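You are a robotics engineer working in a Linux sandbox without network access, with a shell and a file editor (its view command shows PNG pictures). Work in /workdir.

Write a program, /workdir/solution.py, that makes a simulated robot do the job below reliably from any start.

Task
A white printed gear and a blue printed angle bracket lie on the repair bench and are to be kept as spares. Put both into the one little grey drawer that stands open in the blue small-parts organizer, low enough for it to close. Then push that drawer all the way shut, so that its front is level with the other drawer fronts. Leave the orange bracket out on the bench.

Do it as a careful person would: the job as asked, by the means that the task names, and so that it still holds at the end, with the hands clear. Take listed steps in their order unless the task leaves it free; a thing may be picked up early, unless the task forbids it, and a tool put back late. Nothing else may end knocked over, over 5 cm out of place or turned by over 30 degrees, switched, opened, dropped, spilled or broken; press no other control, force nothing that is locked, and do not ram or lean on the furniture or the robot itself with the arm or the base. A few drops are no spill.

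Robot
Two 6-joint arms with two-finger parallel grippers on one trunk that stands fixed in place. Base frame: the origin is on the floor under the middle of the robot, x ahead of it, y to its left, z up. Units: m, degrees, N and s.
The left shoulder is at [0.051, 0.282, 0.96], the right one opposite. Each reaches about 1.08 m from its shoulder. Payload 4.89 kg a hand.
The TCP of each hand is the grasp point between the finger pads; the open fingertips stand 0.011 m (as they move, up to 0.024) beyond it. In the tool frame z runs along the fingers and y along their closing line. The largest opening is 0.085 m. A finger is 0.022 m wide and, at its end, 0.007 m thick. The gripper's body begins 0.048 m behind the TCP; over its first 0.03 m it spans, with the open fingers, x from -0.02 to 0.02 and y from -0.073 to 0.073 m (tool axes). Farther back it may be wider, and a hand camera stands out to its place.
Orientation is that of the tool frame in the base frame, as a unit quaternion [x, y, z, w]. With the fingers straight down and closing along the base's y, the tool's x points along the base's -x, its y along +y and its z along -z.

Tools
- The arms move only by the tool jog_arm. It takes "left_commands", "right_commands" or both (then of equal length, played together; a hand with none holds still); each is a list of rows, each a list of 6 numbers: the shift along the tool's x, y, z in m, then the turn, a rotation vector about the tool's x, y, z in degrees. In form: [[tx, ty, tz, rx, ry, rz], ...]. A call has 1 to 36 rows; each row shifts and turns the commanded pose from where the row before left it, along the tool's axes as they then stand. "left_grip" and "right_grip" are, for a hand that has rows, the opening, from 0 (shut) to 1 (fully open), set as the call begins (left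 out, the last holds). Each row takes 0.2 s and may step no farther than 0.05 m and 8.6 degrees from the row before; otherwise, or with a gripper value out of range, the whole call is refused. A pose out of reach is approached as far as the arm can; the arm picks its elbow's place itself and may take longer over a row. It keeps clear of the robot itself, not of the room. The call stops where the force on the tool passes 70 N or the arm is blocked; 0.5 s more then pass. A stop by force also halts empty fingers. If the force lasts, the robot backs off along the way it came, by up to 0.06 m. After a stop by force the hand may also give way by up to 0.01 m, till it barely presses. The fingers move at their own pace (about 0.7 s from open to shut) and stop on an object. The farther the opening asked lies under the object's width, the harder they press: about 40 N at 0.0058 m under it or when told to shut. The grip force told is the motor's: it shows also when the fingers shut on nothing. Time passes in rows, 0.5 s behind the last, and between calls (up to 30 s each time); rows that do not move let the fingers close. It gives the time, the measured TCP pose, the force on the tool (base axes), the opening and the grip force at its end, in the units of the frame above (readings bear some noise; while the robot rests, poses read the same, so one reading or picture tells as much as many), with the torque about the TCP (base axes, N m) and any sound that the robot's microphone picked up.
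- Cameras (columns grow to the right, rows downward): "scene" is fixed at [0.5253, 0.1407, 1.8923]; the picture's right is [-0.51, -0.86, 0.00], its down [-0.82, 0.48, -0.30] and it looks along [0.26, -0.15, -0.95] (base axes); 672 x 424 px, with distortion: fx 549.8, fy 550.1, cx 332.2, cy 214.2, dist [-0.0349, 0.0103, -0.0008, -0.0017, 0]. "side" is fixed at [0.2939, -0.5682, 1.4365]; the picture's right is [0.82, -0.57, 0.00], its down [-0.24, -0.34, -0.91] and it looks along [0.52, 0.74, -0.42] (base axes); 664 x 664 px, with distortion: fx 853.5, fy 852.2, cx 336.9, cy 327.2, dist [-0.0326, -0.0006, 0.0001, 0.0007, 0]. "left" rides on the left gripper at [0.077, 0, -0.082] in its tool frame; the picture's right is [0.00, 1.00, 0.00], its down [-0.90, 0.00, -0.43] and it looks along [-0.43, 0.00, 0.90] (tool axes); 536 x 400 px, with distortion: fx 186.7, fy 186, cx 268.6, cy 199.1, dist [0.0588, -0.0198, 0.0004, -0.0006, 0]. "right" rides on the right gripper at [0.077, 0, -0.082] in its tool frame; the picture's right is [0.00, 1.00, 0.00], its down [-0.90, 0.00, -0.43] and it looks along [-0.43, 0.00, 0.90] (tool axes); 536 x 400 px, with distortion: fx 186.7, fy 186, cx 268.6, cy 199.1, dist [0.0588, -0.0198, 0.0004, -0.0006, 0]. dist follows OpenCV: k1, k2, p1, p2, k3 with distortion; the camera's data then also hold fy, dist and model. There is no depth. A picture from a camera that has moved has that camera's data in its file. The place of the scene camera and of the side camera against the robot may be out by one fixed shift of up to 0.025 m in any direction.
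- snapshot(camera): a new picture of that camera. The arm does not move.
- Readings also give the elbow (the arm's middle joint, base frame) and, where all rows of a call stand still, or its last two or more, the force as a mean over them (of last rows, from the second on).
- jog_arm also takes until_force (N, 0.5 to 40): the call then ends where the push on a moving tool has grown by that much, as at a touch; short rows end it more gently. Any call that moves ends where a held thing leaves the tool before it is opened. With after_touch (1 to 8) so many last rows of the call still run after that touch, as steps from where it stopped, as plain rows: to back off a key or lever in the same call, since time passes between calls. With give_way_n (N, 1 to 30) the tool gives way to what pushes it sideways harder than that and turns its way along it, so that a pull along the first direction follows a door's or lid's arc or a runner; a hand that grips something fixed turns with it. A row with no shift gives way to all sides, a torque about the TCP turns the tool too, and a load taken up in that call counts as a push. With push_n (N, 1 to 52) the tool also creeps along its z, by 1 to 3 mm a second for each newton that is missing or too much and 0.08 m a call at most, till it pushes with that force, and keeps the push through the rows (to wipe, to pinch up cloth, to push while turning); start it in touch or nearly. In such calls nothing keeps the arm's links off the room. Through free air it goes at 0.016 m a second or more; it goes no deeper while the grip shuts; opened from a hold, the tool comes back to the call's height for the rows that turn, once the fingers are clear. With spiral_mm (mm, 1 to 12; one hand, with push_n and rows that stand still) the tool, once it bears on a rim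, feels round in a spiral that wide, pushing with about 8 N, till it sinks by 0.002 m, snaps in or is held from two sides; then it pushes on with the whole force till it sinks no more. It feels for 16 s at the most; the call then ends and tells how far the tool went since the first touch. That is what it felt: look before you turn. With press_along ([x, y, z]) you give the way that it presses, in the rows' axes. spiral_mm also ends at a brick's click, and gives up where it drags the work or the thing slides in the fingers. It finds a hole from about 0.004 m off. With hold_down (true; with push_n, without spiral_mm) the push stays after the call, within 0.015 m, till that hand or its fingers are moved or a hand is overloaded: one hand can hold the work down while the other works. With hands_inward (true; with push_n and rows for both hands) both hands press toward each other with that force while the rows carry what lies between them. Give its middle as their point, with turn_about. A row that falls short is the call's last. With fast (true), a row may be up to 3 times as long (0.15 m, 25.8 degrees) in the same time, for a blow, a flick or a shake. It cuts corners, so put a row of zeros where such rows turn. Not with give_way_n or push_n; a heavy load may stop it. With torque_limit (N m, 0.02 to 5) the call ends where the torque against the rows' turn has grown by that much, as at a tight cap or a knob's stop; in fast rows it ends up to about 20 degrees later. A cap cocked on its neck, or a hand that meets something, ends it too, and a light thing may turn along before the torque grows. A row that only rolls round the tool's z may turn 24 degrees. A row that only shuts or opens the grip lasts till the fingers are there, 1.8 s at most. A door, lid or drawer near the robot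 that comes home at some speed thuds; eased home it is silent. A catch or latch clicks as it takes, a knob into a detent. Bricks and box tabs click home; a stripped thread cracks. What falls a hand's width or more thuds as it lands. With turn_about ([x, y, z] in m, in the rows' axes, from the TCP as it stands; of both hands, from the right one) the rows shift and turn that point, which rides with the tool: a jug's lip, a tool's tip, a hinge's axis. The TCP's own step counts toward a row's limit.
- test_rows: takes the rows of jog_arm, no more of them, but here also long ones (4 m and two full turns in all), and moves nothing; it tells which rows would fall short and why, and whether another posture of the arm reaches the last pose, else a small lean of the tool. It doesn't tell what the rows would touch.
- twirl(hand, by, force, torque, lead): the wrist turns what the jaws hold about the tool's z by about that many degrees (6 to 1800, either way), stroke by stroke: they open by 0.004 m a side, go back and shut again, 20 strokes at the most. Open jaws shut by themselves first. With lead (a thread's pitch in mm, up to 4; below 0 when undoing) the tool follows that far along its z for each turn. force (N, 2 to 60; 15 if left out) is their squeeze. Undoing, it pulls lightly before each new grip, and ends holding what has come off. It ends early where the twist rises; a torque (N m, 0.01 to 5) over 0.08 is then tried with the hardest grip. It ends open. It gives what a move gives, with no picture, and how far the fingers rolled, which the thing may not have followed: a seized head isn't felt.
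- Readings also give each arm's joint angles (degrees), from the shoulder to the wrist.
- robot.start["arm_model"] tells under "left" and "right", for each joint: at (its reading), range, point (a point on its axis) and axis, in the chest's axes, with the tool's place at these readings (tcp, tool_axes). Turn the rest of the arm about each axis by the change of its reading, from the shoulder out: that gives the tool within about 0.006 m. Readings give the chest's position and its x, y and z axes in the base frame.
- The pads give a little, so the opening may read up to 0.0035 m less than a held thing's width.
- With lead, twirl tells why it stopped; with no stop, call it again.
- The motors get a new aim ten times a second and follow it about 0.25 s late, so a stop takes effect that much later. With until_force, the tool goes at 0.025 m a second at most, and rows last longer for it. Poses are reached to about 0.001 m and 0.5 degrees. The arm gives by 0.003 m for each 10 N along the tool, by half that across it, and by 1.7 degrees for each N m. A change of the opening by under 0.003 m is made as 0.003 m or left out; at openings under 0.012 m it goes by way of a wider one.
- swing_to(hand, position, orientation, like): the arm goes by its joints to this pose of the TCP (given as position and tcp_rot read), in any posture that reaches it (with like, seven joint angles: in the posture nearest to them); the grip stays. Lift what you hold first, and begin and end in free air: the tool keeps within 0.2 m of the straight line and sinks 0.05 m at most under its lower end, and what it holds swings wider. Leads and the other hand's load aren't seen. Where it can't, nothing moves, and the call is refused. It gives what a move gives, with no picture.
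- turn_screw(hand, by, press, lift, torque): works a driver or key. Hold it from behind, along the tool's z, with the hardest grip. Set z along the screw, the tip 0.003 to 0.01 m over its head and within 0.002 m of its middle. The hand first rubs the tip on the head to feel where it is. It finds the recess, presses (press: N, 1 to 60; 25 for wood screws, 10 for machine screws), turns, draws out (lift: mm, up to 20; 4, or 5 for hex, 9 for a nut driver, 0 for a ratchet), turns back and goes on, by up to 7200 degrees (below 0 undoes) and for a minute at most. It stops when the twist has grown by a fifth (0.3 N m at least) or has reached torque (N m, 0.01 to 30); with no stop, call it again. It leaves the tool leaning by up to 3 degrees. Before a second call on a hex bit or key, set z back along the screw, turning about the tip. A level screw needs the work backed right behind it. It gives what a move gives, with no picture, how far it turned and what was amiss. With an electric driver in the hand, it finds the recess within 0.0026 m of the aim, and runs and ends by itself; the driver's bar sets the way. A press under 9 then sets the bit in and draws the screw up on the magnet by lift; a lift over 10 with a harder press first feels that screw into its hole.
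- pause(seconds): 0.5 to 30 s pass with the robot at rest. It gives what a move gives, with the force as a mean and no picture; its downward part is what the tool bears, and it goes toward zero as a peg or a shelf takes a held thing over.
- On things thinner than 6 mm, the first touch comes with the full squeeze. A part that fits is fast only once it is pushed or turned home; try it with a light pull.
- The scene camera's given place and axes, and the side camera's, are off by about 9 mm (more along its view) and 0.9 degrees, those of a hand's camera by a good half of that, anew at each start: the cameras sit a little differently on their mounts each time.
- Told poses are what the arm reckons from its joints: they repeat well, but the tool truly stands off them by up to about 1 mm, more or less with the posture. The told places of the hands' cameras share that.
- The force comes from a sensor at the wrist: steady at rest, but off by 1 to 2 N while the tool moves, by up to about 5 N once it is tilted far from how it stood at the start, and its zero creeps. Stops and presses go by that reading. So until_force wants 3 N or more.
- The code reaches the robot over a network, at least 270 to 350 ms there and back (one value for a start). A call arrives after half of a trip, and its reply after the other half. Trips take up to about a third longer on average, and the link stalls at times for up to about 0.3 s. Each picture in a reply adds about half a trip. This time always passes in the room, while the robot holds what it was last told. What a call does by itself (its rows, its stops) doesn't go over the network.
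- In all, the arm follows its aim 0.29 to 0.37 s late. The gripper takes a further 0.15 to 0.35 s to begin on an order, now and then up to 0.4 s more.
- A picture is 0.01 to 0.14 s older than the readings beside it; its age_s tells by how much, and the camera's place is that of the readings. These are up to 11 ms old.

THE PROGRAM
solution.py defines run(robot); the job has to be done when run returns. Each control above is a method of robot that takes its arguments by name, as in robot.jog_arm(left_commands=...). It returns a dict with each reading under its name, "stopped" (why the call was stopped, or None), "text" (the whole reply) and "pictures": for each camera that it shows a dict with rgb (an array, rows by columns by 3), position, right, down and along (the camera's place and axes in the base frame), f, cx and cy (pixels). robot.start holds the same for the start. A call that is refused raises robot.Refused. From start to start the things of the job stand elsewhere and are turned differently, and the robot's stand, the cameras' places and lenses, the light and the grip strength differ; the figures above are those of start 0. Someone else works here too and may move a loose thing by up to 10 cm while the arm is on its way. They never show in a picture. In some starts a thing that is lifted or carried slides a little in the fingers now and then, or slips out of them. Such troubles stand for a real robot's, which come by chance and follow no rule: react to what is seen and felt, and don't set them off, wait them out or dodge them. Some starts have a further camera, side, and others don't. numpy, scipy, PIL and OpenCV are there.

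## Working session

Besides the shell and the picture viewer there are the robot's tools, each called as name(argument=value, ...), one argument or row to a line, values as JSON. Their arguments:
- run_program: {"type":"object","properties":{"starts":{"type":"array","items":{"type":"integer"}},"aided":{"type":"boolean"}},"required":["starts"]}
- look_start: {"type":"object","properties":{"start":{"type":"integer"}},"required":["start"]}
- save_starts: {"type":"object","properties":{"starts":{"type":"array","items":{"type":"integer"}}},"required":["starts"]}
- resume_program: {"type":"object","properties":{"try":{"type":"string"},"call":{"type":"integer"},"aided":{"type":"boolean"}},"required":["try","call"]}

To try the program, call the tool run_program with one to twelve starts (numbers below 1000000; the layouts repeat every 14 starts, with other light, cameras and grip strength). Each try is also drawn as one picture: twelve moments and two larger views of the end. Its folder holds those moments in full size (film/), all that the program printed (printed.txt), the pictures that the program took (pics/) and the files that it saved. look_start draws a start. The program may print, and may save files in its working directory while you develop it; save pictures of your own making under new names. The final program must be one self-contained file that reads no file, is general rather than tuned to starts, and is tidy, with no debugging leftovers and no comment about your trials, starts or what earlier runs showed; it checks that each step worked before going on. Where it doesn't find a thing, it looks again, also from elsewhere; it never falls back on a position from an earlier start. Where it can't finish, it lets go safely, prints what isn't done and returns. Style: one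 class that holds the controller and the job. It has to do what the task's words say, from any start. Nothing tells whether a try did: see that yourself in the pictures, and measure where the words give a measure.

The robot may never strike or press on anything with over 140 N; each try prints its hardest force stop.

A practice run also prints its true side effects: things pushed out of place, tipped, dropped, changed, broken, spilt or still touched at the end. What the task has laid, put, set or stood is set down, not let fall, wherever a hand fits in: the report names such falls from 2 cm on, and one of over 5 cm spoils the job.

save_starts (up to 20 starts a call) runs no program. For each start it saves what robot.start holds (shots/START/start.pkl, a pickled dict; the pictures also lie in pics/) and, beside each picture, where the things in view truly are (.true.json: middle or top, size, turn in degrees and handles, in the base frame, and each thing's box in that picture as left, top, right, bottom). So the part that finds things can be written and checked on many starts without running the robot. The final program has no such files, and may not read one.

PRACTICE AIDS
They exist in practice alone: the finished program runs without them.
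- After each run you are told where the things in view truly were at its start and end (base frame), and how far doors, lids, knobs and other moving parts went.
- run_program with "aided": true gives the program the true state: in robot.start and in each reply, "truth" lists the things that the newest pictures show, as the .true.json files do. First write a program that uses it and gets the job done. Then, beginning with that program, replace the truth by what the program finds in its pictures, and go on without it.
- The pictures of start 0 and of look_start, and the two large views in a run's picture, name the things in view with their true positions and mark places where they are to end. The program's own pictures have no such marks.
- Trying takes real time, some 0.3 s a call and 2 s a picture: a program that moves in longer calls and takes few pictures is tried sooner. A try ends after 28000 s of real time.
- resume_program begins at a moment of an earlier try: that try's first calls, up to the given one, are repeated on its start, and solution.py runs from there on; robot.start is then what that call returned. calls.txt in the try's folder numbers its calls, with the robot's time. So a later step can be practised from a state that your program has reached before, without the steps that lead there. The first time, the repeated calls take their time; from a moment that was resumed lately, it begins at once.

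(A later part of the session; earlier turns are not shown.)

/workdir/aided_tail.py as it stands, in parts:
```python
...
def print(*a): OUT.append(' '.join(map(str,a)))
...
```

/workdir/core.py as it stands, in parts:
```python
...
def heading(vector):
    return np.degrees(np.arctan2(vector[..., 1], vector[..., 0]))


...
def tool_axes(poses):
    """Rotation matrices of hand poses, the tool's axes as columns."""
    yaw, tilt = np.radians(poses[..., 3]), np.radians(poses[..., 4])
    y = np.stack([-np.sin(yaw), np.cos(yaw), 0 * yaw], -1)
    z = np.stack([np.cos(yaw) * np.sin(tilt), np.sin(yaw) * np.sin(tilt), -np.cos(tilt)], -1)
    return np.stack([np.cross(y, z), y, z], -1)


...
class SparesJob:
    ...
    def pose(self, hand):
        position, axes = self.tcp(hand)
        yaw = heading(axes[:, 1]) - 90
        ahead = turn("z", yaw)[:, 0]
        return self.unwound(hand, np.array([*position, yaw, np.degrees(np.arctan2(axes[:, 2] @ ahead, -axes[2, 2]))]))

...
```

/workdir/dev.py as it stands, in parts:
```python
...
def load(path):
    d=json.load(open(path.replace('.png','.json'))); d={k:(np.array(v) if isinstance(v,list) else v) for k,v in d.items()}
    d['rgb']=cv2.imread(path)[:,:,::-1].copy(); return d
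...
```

```bash
cd /workdir; cat > show.sh <<'E'
cut -c1-600 $1/out.txt | sed -E 's/stopped in row ([0-9]+) \([a-z]+ hand\): /r\1 /; s/; the commanded pose now lies on the row.s line, as far along as the tool got//; s/the force on the tool changed by as much as was asked/FORCE/; s/np.float[0-9]+//g; s/ \[\]$//' | uniq | grep -v ' look:'
E
for i in 1 3 4 7; do echo == $i; bash show.sh runs/004_start$i | head -17 | cut -c1-230; done; echo == 6; bash show.sh runs/004_start6 | tail -14 | cut -c1-250;  for i in 1 2 13; do bash show.sh runs/004_start$i | tail -3| cut -c1-230; done
```

```text
== 1
  truth gear [-0.014, 0.67, 0.909] 66.0 0 [0.9, 0.918]
  [42.9] down: stop=None w=0.0364 gf=0.1 F=[0.2, -0.1, 0.4] pose=[-0.0113, 0.6714, 0.9352, 215.768, 9.7272]
  aim [-1.180e-02  6.716e-01  9.346e-01  2.160e+02  1.000e+01]
  [44.9] grip: stop=None w=0.0 gf=21.4 F=[0.3, -0.2, 0.5] pose=[-0.0113, 0.6714, 0.9352, 215.768, 9.7272]
  place (array([ 0.094,  0.   ,  0.   , 25.   ,  0.   ]), (0.0138), (15.0), (0.0063)) [3.600e-03 9.829e-01 9.477e-01 9.000e+01 2.500e+01]
  [47.6] lift: stop=None w=0.0 gf=21.3 F=[0.1, -0.1, 0.0] pose=[-0.0075, 0.6744, 1.0303, 216.2565, 10.1557]
  truth gear [0.011, 0.751, 0.909] 66.0 0 [0.9, 0.918]
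LOST
  truth gear [0.011, 0.751, 0.909] 66.0 0 [0.9, 0.918]
  [73.3] down: stop=None w=0.0359 gf=0.2 F=[0.1, 0.2, 0.3] pose=[0.0125, 0.7502, 0.9341, 156.0804, 5.0138]
  aim [1.230e-02 7.504e-01 9.340e-01 1.560e+02 5.000e+00]
  [75.3] grip: stop=None w=0.0179 gf=25.6 F=[0.4, 0.1, 0.6] pose=[0.0125, 0.7502, 0.9342, 156.0804, 5.0138]
  place (array([ 0.094,  0.   ,  0.   , 25.   ,  0.   ]), (0.0143), (20.0), (0.0081)) [3.900e-03 9.821e-01 9.480e-01 9.000e+01 2.500e+01]
  [78.1] lift: stop=None w=0.0179 gf=25.6 F=[0.2, 0.1, -0.2] pose=[0.0148, 0.7487, 1.0298, 155.6047, 5.1501]
  truth gear [0.013, 0.749, 1.005] 65.0 0 [0.995, 1.014]
  [82.4] carry: stop=None w=0.0179 gf=25.4 F=[0.5, 1.5, -0.7] pose=[0.0034, 0.942, 1.0194, 90.334, 25.2422]
  truth gear [0.003, 0.952, 0.996] 0.0 20 [0.979, 1.013]
== 3
  truth gear [0.701, -0.198, 0.909] -38.0 0 [0.9, 0.918]
  [39.5] down: stop=None w=0.0364 gf=0.1 F=[-0.6, 0.9, 0.5] pose=[0.698, -0.1986, 0.9341, 7.258, 10.0077]
  aim [ 0.6983 -0.1983  0.9346  7.     10.    ]
  [41.5] grip: stop=None w=0.0 gf=16.0 F=[-0.1, 0.4, 0.3] pose=[0.698, -0.1985, 0.9342, 6.7921, 10.003]
  place (array([9.4e-02, 8.0e-03, 1.0e+01, 3.0e+01, 0.0e+00]), (0.0136), (20.0), (0.0081)) [ 1.031  -0.0484  0.9476 10.     30.    ]
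  [44.3] lift: stop=None w=0.0 gf=15.9 F=[0.0, 0.4, -0.3] pose=[0.6937, -0.199, 1.0307, 7.1249, 9.8801]
  truth gear [0.768, -0.149, 0.909] -38.0 0 [0.9, 0.918]
LOST
  truth gear [0.768, -0.149, 0.909] -38.0 0 [0.9, 0.918]
  [67.5] down: stop=None w=0.036 gf=0.0 F=[-0.3, 0.5, 0.6] pose=[0.7651, -0.1493, 0.9348, 6.7021, 9.6721]
  aim [ 0.7653 -0.1493  0.9346  7.     10.    ]
  [69.5] grip: stop=None w=0.0173 gf=21.8 F=[-0.5, 0.1, 0.6] pose=[0.7651, -0.1493, 0.9348, 6.7021, 9.6721]
  place (array([9.4e-02, 8.0e-03, 1.0e+01, 3.0e+01, 0.0e+00]), (0.0136), (20.0), (0.0083)) [ 1.0308 -0.0483  0.9482 10.     30.    ]
  [72.2] lift: stop=None w=0.0173 gf=21.5 F=[-0.9, 0.4, -0.6] pose=[0.7604, -0.1495, 1.0302, 7.2389, 9.8793]
  truth gear [0.763, -0.149, 1.005] -37.0 1 [0.995, 1.014]
  [76.1] carry: stop=None w=0.0173 gf=22.1 F=[-1.1, 0.5, -0.4] pose=[0.9902, -0.0488, 1.0212, 10.0401, 30.2291]
  truth gear [1.002, -0.047, 0.998] -36.0 21 [0.977, 1.018]
== 4
  truth gear [0.603, 0.037, 0.909] 14.0 0 [0.9, 0.918]
  [39.1] down: stop=None w=0.0364 gf=0.0 F=[0.3, 0.6, -0.7] pose=[0.5999, 0.0382, 0.9353, -15.8153, 9.9762]
  aim [  0.6003   0.0378   0.9346 -16.      10.    ]
  [41.1] grip: stop=None w=0.018 gf=29.8 F=[0.3, 0.6, -0.7] pose=[0.6, 0.0382, 0.9354, -15.8153, 9.9762]
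  place (array([ 0.094,  0.   ,  0.   , 25.   ,  0.   ]), (0.014), (15.0), (0.0062)) [ 0.9328  0.1463  0.9478  0.     25.    ]
  [43.9] lift: stop=None w=0.018 gf=30.4 F=[0.0, 0.6, -2.1] pose=[0.5956, 0.0389, 1.0299, -15.8153, 9.9762]
  truth gear [0.599, 0.037, 1.003] 14.0 0 [0.994, 1.012]
  [48.0] carry: stop=None w=0.018 gf=29.8 F=[0.7, 1.5, -3.0] pose=[0.8935, 0.1446, 1.0199, -0.2486, 24.9583]
  truth gear [0.903, 0.144, 0.996] 31.0 15 [0.978, 1.013]
  [50.8] in: stop=r9 the held thing left the tool; the commanded pose is now the measured one w=0.0 gf=21.7 F=[0.9, 1.8, -1.4] pose=[0.9119, 0.1454, 0.9861, -0.2486, 24.9583]
  [58.3] touch: stop=None w=0.0 gf=19.7 F=[0.5, 0.4, -1.0] pose=[0.9323, 0.1457, 0.943, -0.2486, 24.9583]
  [60.1] open: stop=None w=0.028 gf=0.1 F=[0.0, 1.0, -0.3] pose=[0.9322, 0.1456, 0.9428, 0.2486, 24.9583]
  [62.5] out: stop=None w=0.028 gf=0.0 F=[0.8, 0.9, -3.0] pose=[0.8932, 0.146, 1.0189, -0.3606, 24.9583]
  truth gear [0.918, 0.151, 0.917] 26.0 0 [0.908, 0.926]
  truth bracket [0.698, 0.0, 0.918] 69.0 0 [0.9, 0.936]
  [89.3] down: stop=None w=0.0264 gf=0.0 F=[0.5, 0.8, -1.7] pose=[0.7093, 0.0242, 0.9453, -21.2905, 15.2168]
  aim [  0.7091   0.0236   0.9445 -21.      15.    ]
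== 7
  truth gear [0.765, 0.002, 0.909] 166.0 0 [0.9, 0.918]
  [37.3] down: stop=None w=0.0368 gf=0.2 F=[-0.2, 0.1, 1.1] pose=[0.7619, 0.0008, 0.9348, 16.0278, 9.9358]
  aim [7.623e-01 1.200e-03 9.346e-01 1.600e+01 1.000e+01]
  [39.0] grip: stop=None w=0.0179 gf=31.3 F=[-0.2, 0.1, 1.0] pose=[0.7619, 0.0007, 0.9348, 16.1913, 9.9015]
  place (array([9.4e-02, 8.0e-03, 1.0e+01, 3.0e+01, 0.0e+00]), (0.014), (20.0), (0.0082)) [ 1.0306 -0.0488  0.948  10.     30.    ]
  [41.6] lift: stop=None w=0.0179 gf=30.6 F=[0.0, -0.1, 0.5] pose=[0.7573, 0.0013, 1.0303, 15.5581, 10.0455]
  truth gear [0.76, 0.002, 1.005] 166.0 0 [0.995, 1.014]
  [45.0] carry: stop=None w=0.0179 gf=30.6 F=[-0.4, 0.7, 0.3] pose=[0.9906, -0.049, 1.0191, 10.1855, 30.0155]
  truth gear [1.002, -0.047, 0.996] 159.0 20 [0.976, 1.016]
  [46.9] in: stop=r4 the held thing left the tool; the commanded pose is now the measured one w=0.0 gf=25.2 F=[0.0, 1.4, 1.3] pose=[0.9938, -0.0497, 1.0107, 10.2151, 30.0252]
  [51.1] touch: stop=None w=0.0 gf=25.6 F=[-0.2, 0.9, 1.6] pose=[1.0021, -0.0513, 0.9897, 10.2114, 30.6059]
  [53.0] open: stop=None w=0.0282 gf=0.0 F=[0.1, 0.9, 1.6] pose=[1.0021, -0.0513, 0.9896, 10.2114, 30.6059]
  [54.7] out: stop=None w=0.0282 gf=0.1 F=[0.2, 1.1, 1.1] pose=[0.9904, -0.0481, 1.0191, 10.2151, 30.0252]
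  truth gear [1.008, -0.049, 0.917] 160.0 0 [0.908, 0.926]
  truth bracket [0.677, -0.371, 0.918] -157.0 0 [0.9, 0.936]
  [82.9] down: stop=None w=0.0259 gf=0.0 F=[-0.2, 0.6, 1.1] pose=[0.6531, -0.3827, 0.9442, -67.0241, 14.9153]
  aim [  0.6538  -0.3829   0.9445 -67.      15.    ]
== 6
  [88.6] lift: stop=None w=0.0081 gf=43.6 F=[0.0, -0.7, 0.1] pose=[0.7732, -0.1402, 1.0221, -96.7681, 15.217]
  truth bracket [0.799, -0.142, 0.996] 173.0 0 [0.978, 1.014]
  [94.1] carry: stop=None w=0.0081 gf=44.0 F=[0.3, 0.2, -0.5] pose=[1.0255, 0.2863, 1.0271, -0.2244, 23.429]
  truth bracket [1.028, 0.312, 1.001] -90.0 8 [0.981, 1.022]
  [96.4] in: stop=None w=0.0081 gf=43.7 F=[0.4, 0.2, -0.1] pose=[1.025, 0.2861, 1.0124, -0.3374, 22.26]
  [106.0] touch: stop=None w=0.0081 gf=44.3 F=[0.3, -0.1, -0.5] pose=[1.0216, 0.2869, 0.9624, 0.2495, 18.058]
  [108.2] open: stop=None w=0.0175 gf=0.1 F=[0.1, -0.2, -0.3] pose=[1.0216, 0.287, 0.9625, 0.2495, 18.058]
  [110.0] out: stop=None w=0.0175 gf=0.1 F=[0.2, 0.1, -0.5] pose=[1.0252, 0.2869, 1.0002, -0.2038, 21.4291]
  truth bracket [1.022, 0.31, 0.926] -91.0 0 [0.908, 0.944]
push tilt 30 0.1696507172213761
  [118.1] down: stop=None w=0.0 gf=32.9 F=[0.0, 0.1, 0.1] pose=[0.9337, 0.2966, 0.9352, 0.081, 30.0178]
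  [125.1] push: stop=None w=0.0 gf=33.2 F=[-0.1, 0.5, -0.5] pose=[1.0751, 0.296, 0.9334, 0.0595, 30.1288]
  [127.5] push: stop=None w=0.0 gf=33.8 F=[-0.6, 0.2, -0.4] pose=[1.0769, 0.2968, 0.933, 0.0804, 30.4901]
  aim [ 1.0841  0.296   0.9349  0.     30.    ]
  [159.1] push: stop=None w=0.0 gf=21.1 F=[0.2, 1.1, -0.5] pose=[0.0037, 0.9753, 0.9327, 90.0, 29.8419]
  [162.7] push: stop=r14 FORCE w=0.0 gf=16.2 F=[0.2, 1.3, -0.5] pose=[0.0032, 0.9853, 0.9332, 90.0, 29.8419] ['heard: thud']
  aim [4.000e-03 9.841e-01 9.349e-01 9.000e+01 3.000e+01]
  [122.0] push: stop=None w=0.0 gf=31.8 F=[-0.9, -1.4, -1.2] pose=[0.9756, -0.0546, 0.9333, -0.2807, 30.0183]
  [125.4] push: stop=r13 FORCE w=0.0 gf=31.3 F=[-1.2, -1.1, -1.8] pose=[0.9851, -0.0545, 0.9335, -0.2727, 30.0175]
  aim [ 0.9841 -0.054   0.9349  0.     30.    ]
  [125.2] push: stop=None w=0.0 gf=11.2 F=[-0.6, -0.9, 0.5] pose=[0.6573, 0.7228, 0.9329, 45.042, 30.0952]
  [128.5] push: stop=r12 FORCE w=0.0 gf=16.9 F=[-0.4, -0.6, 0.5] pose=[0.6641, 0.7297, 0.9334, 45.0176, 29.6163]
  aim [ 0.6635  0.7285  0.9349 45.     30.    ]
```

```bash
cd /workdir; bash show.sh runs/004_start3 | sed -n 17,24p | cut -c1-230; bash show.sh runs/004_start2 | sed -n 1,26p | cut -c1-200 | grep -v aim; cat > t4.py <<'E'
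import pickle,types
from core import *
np.set_printoptions(precision=3,suppress=True,linewidth=170)
def elbow(j,hand,poses):
        arm = j.arms[hand]
        axes = tool_axes(poses)
        wrist = poses[..., :3] - arm["tool"] * axes[..., 2] - arm["base"]
        radius = np.hypot(wrist[..., 0], wrist[..., 1])
        azimuth = np.radians(heading(wrist)) - np.arcsin(np.clip(arm["offset"] / radius, -1, 1))
        ahead = np.stack([np.cos(azimuth), np.sin(azimuth), 0 * azimuth], -1)
        link = np.cross(axes[..., 2], np.cross((0, 0, 1), ahead))
        link /= np.linalg.norm(link, axis=-1, keepdims=True)
        wrist = wrist - arm["wrist"] * link
        out = (wrist * ahead).sum(-1)
        cosine = (out ** 2 + wrist[..., 2] ** 2 - arm["upper"] ** 2 - arm["fore"] ** 2) / (2 * arm["upper"] * arm["fore"])
        return np.degrees(np.arccos(np.clip(cosine, -1, 1)))
for i in (6,7):
    j=SparesJob(types.SimpleNamespace(start=pickle.load(open(f'shots/{i}/start.pkl','rb'))))
    if i==6: print(j.arms['left'])
    for e in pickle.load(open(f'runs/004_start{i}/log.pkl','rb')):
        if e['cam']=='scene': continue
        j.state=e['state']; h=e['cam']; print(i,e['tag'],j.pose(h),elbow(j,h,j.pose(h)).round(1),e['state'][h+'_joint angles'])
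print([elbow(j,'left',np.array(p)).round(1) for p in ([1.0769, 0.2968, 0.933, 0.0804, 30.4901],[1.0216, 0.2869, 0.9624, 0.2495, 18.058],[1.025, 0.2861, 1.0124, -0.3374, 22.26])],elbow(j,'right',np.array([1.0021, -0.0513, 0.9897, 10.2114, 30.6059])))
E
python3 t4.py; grep place runs/004_start6/out.txt
```

```text
  truth gear [1.002, -0.047, 0.998] -36.0 21 [0.977, 1.018]
  [78.3] in: stop=None w=0.0173 gf=21.7 F=[-0.7, 1.4, 0.3] pose=[0.9964, -0.0496, 1.0081, 10.0564, 30.4105]
  [82.8] touch: stop=None w=0.0173 gf=21.8 F=[-0.4, 1.2, 0.3] pose=[1.0039, -0.0508, 0.9857, 10.0817, 30.6408]
  [84.6] open: stop=None w=0.0277 gf=0.0 F=[-0.5, 1.0, 0.8] pose=[1.0039, -0.0508, 0.9856, 10.0516, 30.6308]
  [86.4] out: stop=None w=0.0277 gf=0.1 F=[-0.5, 1.2, 0.0] pose=[0.9909, -0.0481, 1.0196, 10.0795, 30.2684]
  truth gear [1.018, -0.048, 0.917] -32.0 0 [0.908, 0.926]
  truth bracket [0.803, -0.193, 0.918] -121.0 0 [0.9, 0.936]
  [113.7] down: stop=None w=0.0259 gf=0.0 F=[-0.9, 0.0, 0.2] pose=[0.7916, -0.2159, 0.9446, -31.1002, 15.3271]
  truth gear [0.722, -0.112, 0.909] 156.0 0 [0.9, 0.918]
  [40.6] down: stop=None w=0.0357 gf=0.1 F=[-0.4, -1.0, -0.2] pose=[0.7193, -0.1125, 0.9345, 21.1866, 9.9477]
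  [42.6] grip: stop=None w=0.0173 gf=39.0 F=[-0.6, -0.6, 0.7] pose=[0.7192, -0.1125, 0.9348, 21.0672, 10.3983]
  place (array([ 0.094,  0.   ,  0.   , 25.   ,  0.   ]), (0.0132), (15.0), (0.0061)) [ 0.9835 -0.0535  0.9472  0.     25.    ]
  [45.3] lift: stop=None w=0.0173 gf=39.1 F=[0.1, -0.8, -0.7] pose=[0.7145, -0.1149, 1.0309, 21.0743, 9.9494]
  truth gear [0.717, -0.114, 1.005] 157.0 1 [0.996, 1.014]
  [48.8] carry: stop=None w=0.0173 gf=38.7 F=[-0.5, -1.1, -1.7] pose=[0.9439, -0.0541, 1.0176, -0.3848, 24.7102]
  truth gear [0.953, -0.054, 0.994] 134.0 14 [0.976, 1.011]
  [53.6] in: stop=None w=0.0173 gf=38.6 F=[0.0, -0.9, -1.3] pose=[0.9787, -0.0535, 0.9561, 0.0869, 25.1819]
  [56.3] touch: stop=r9 FORCE w=0.0173 gf=38.6 F=[-1.2, -1.3, -0.6] pose=[0.9824, -0.0535, 0.9476, 0.1118, 25.1819]
  [57.9] open: stop=None w=0.0283 gf=0.1 F=[-1.5, -1.6, -0.8] pose=[0.9824, -0.0535, 0.9476, 0.0869, 25.1819]
  [60.3] out: stop=None w=0.0283 gf=0.1 F=[-0.1, -0.8, -1.6] pose=[0.944, -0.054, 1.0187, 0.1857, 24.8224]
  truth gear [0.99, -0.053, 0.917] 136.0 0 [0.908, 0.926]
  truth bracket [0.627, -0.329, 0.918] 41.0 0 [0.9, 0.936]
  [89.8] down: stop=None w=0.0265 gf=0.1 F=[-0.6, 0.6, 0.1] pose=[0.6486, -0.3132, 0.9445, -48.8654, 14.8535]
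  [91.8] grip: stop=None w=0.008 gf=38.6 F=[-0.6, 0.1, -0.1] pose=[0.6484, -0.3132, 0.9444, -48.9702, 15.077]
  place (array([ 0.034, -0.016,  0.   , 15.   ,  0.   ]), (0.011), (0.0), (0.0)) [ 0.9362 -0.0435  0.9524  0.     15.    ]
  [94.2] lift: stop=None w=0.008 gf=38.7 F=[-0.7, 0.4, -1.4] pose=[0.6426, -0.3083, 1.031, -49.3733, 14.8564]
  truth bracket [0.622, -0.323, 1.005] 41.0 0 [0.987, 1.023]
  [98.9] carry: stop=None w=0.008 gf=38.2 F=[-0.7, -0.8, -0.7] pose=[0.9157, -0.0424, 1.0246, 0.4696, 15.288]
  truth bracket [0.914, -0.068, 0.999] 90.0 0 [0.98, 1.017]
  [101.3] in: stop=r6 FORCE w=0.008 gf=38.7 F=[-0.5, -0.6, 0.6] pose=[0.9205, -0.0431, 1.0097, 0.4545, 15.1739]
  [102.8] touch: stop=r3 FORCE w=0.008 gf=39.1 F=[-0.2, -0.2, 1.1] pose=[0.9202, -0.0433, 1.0097, -0.1136, 15.1741]
  [104.8] open: stop=None w=0.0177 gf=0.1 F=[-0.7, -0.3, -0.1] pose=[0.9209, -0.0431, 1.0096, -0.1136, 15.1741]
{'base': array([0.06, 0.42, 0.96]), 'offset': np.float64(-0.1340296), 'upper': np.float64(0.42503671129408477), 'fore': np.float64(0.3920233889605265), 'wrist': np.float64(0.14135239651311177), 'limits': array([[-170.,  170.],
       [ -95.,  112.],
       [   0.,    0.],
       [   2.,  164.],
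       [ -66.,  273.],
       [-170.,  170.],
       [-175.,  175.]]), 'tool': np.float64(0.2418)}
6 drawer [ 0.93   0.296  1.1   -0.093 20.036] 54.5 [-0.7, 45.0, 0.0, 40.1, 105.2, 89.8, -0.7]
6 drawer [ 0.95   0.225  1.04  40.128 20.072] 40.7 [7.8, 60.6, 0.0, 18.4, 92.8, 104.7, 46.1]
6 drawer [  0.95    0.367   1.04  -39.884  19.961] 53.0 [-9.3, 50.2, 0.0, 38.1, 101.6, 75.0, -47.5]
6 drawer [ 0.922  0.302  1.04  -3.443  1.84 ] 35.5 [-1.2, 66.1, 0.0, 1.8, 69.7, 89.7, -4.5]
6 gear [ 0.816  0.244  1.018 -3.322  0.229] 64.6 [3.2, 39.9, 0.0, 53.9, 94.0, 90.0, -0.2]
6 gear [  0.84    0.22    1.019 -73.007   0.044] 57.0 [4.7, 45.4, 0.0, 44.1, 89.3, 89.9, -68.3]
6 gear [ 0.842  0.264  1.018 66.999 -0.063] 58.9 [1.6, 43.8, 0.0, 47.0, 90.9, 89.9, 68.6]
6 gear [ 0.929  0.242  1.024 10.335  4.256] 36.0 [3.2, 66.1, 0.0, 5.3, 75.6, 91.0, 13.5]
6 gear above [0.829 0.244 1.029 1.961 5.048] 66.4 [3.4, 38.8, 0.0, 55.4, 99.2, 90.8, 5.3]
6 gear held [0.83  0.243 1.029 1.961 4.934] 66.0 [3.4, 39.1, 0.0, 55.0, 98.9, 90.8, 5.4]
6 gear held [ 1.039  0.295  1.02  -0.221 29.907] 42.7 [-0.7, 63.2, 0.0, 22.7, 115.7, 89.5, -0.7]
6 inside [ 1.03   0.296  1.034 -0.2   24.486] 36.7 [-0.7, 70.6, 0.0, 2.8, 97.9, 89.8, -0.9]
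6 bracket [  0.783  -0.106   1.026 -27.219   5.586] 35.9 [27.4, 67.2, 0.0, 3.2, 76.0, 89.9, 0.2]
6 bracket [  0.791  -0.131   1.033 -56.715  11.237] 36.4 [27.1, 68.0, 0.0, 2.0, 79.8, 84.6, -29.2]
6 bracket [  0.796  -0.14    1.037 -16.128  13.727] 36.4 [29.7, 68.2, 0.0, 2.3, 83.8, 92.9, 13.2]
6 bracket [  0.802  -0.144   1.038 -17.775  15.14 ] 36.5 [29.8, 68.8, 0.0, 1.5, 85.1, 93.0, 11.6]
6 bracket above [  0.775  -0.14    1.031 -93.282  15.352] 35.4 [25.8, 67.0, 0.0, 4.1, 77.6, 76.0, -66.8]
6 bracket held [  0.773  -0.14    1.022 -96.768  15.217] 35.7 [25.8, 68.9, 0.0, 1.1, 75.3, 75.7, -70.3]
6 bracket held [ 1.026  0.286  1.027 -0.224 23.429] 36.8 [0.0, 70.4, 0.0, 3.7, 97.6, 89.9, -0.3]
6 inside [ 1.024  0.288  1.003 -0.204 21.317] 37.0 [-0.1, 70.9, 0.0, 5.4, 97.6, 90.1, -0.4]
6 shut [ 0.997  0.297  1.041  0.061 17.379] 36.5 [-0.8, 68.5, 0.0, 2.8, 88.7, 89.4, -0.6]
7 drawer [ 0.88  -0.055  1.1    0.073 20.036] 46.8 [17.0, 51.2, 0.0, 28.8, 99.2, 96.0, 16.0]
7 drawer [ 0.9   -0.123  1.04  39.684 20.119] 57.2 [7.9, 47.8, 0.0, 43.4, 108.4, 79.4, -30.2]
7 drawer [  0.893  -0.011   1.04  -26.647  22.043] 36.3 [22.1, 67.6, 0.0, 5.3, 88.2, 106.1, 46.6]
7 drawer [  0.883  -0.029   1.039 -16.004  13.6  ] 36.9 [19.1, 67.4, 0.0, 3.0, 81.4, 97.9, 34.3]
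7 gear [ 0.75  -0.004  1.018 21.788  0.113] 57.2 [21.5, 45.1, 0.0, 44.8, 90.0, 90.0, -0.3]
7 gear [  0.781  -0.016   1.017 -48.565  -0.162] 51.1 [19.9, 49.9, 0.0, 36.3, 86.0, 89.8, 68.5]
7 gear [ 0.764  0.025  1.019 91.135  0.246] 49.0 [23.0, 51.4, 0.0, 33.3, 84.7, 89.7, -68.3]
7 gear [ 0.843  0.038  1.029 35.605  8.677] 36.7 [21.3, 66.5, 0.0, 4.9, 79.9, 88.2, -14.3]
7 gear above [ 0.757 -0.     1.031 16.066 10.113] 66.5 [21.8, 39.9, 0.0, 55.2, 105.1, 90.8, 5.7]
7 gear held [ 0.757  0.001  1.03  15.558 10.045] 66.2 [22.1, 40.1, 0.0, 54.8, 104.8, 91.3, 6.3]
7 gear held [ 0.991 -0.049  1.019 10.186 30.015] 36.3 [14.6, 72.8, 0.0, 3.4, 106.1, 92.2, 3.8]
7 inside [ 0.988 -0.05   1.021  9.654 29.538] 36.3 [14.6, 72.7, 0.0, 3.1, 105.2, 92.4, 4.5]
7 bracket [ 0.659 -0.368  1.017 -8.147 -0.253] 97.9 [-8.0, 15.2, 0.0, 91.2, 106.1, 89.7, 0.1]
7 bracket [  0.682  -0.394   1.017 -77.982   0.089] 94.7 [-10.0, 17.8, 0.0, 87.8, 105.7, 90.1, 68.0]
7 bracket [ 0.688 -0.35   1.018 62.104 -0.02 ] 93.2 [-5.9, 18.9, 0.0, 86.3, 105.4, 90.1, -68.0]
7 bracket [ 0.789 -0.387  1.018 -7.91  -0.351] 74.5 [-8.0, 32.8, 0.0, 65.4, 97.9, 89.9, 0.0]
7 bracket above [  0.65   -0.375   1.03  -67.099  15.047] 103.3 [-3.2, 11.8, 0.0, 96.6, 115.3, 103.3, 63.0]
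[np.float64(35.2), np.float64(36.7), np.float64(36.8)] 35.96340757102441
  place (array([ 0.094,  0.   ,  0.   , 30.   ,  0.   ]), np.float32(0.0139), np.float64(25.0), np.float64(0.0099)) [ 1.0796  0.2959  0.9489  0.     30.    ]
  place (array([ 0.03 ,  0.016,  0.   , 15.   ,  0.   ]), np.float32(0.0069), np.float64(0.0), np.float64(0.0001)) [ 1.0313  0.2864  0.9523  0.     15.    ]
```

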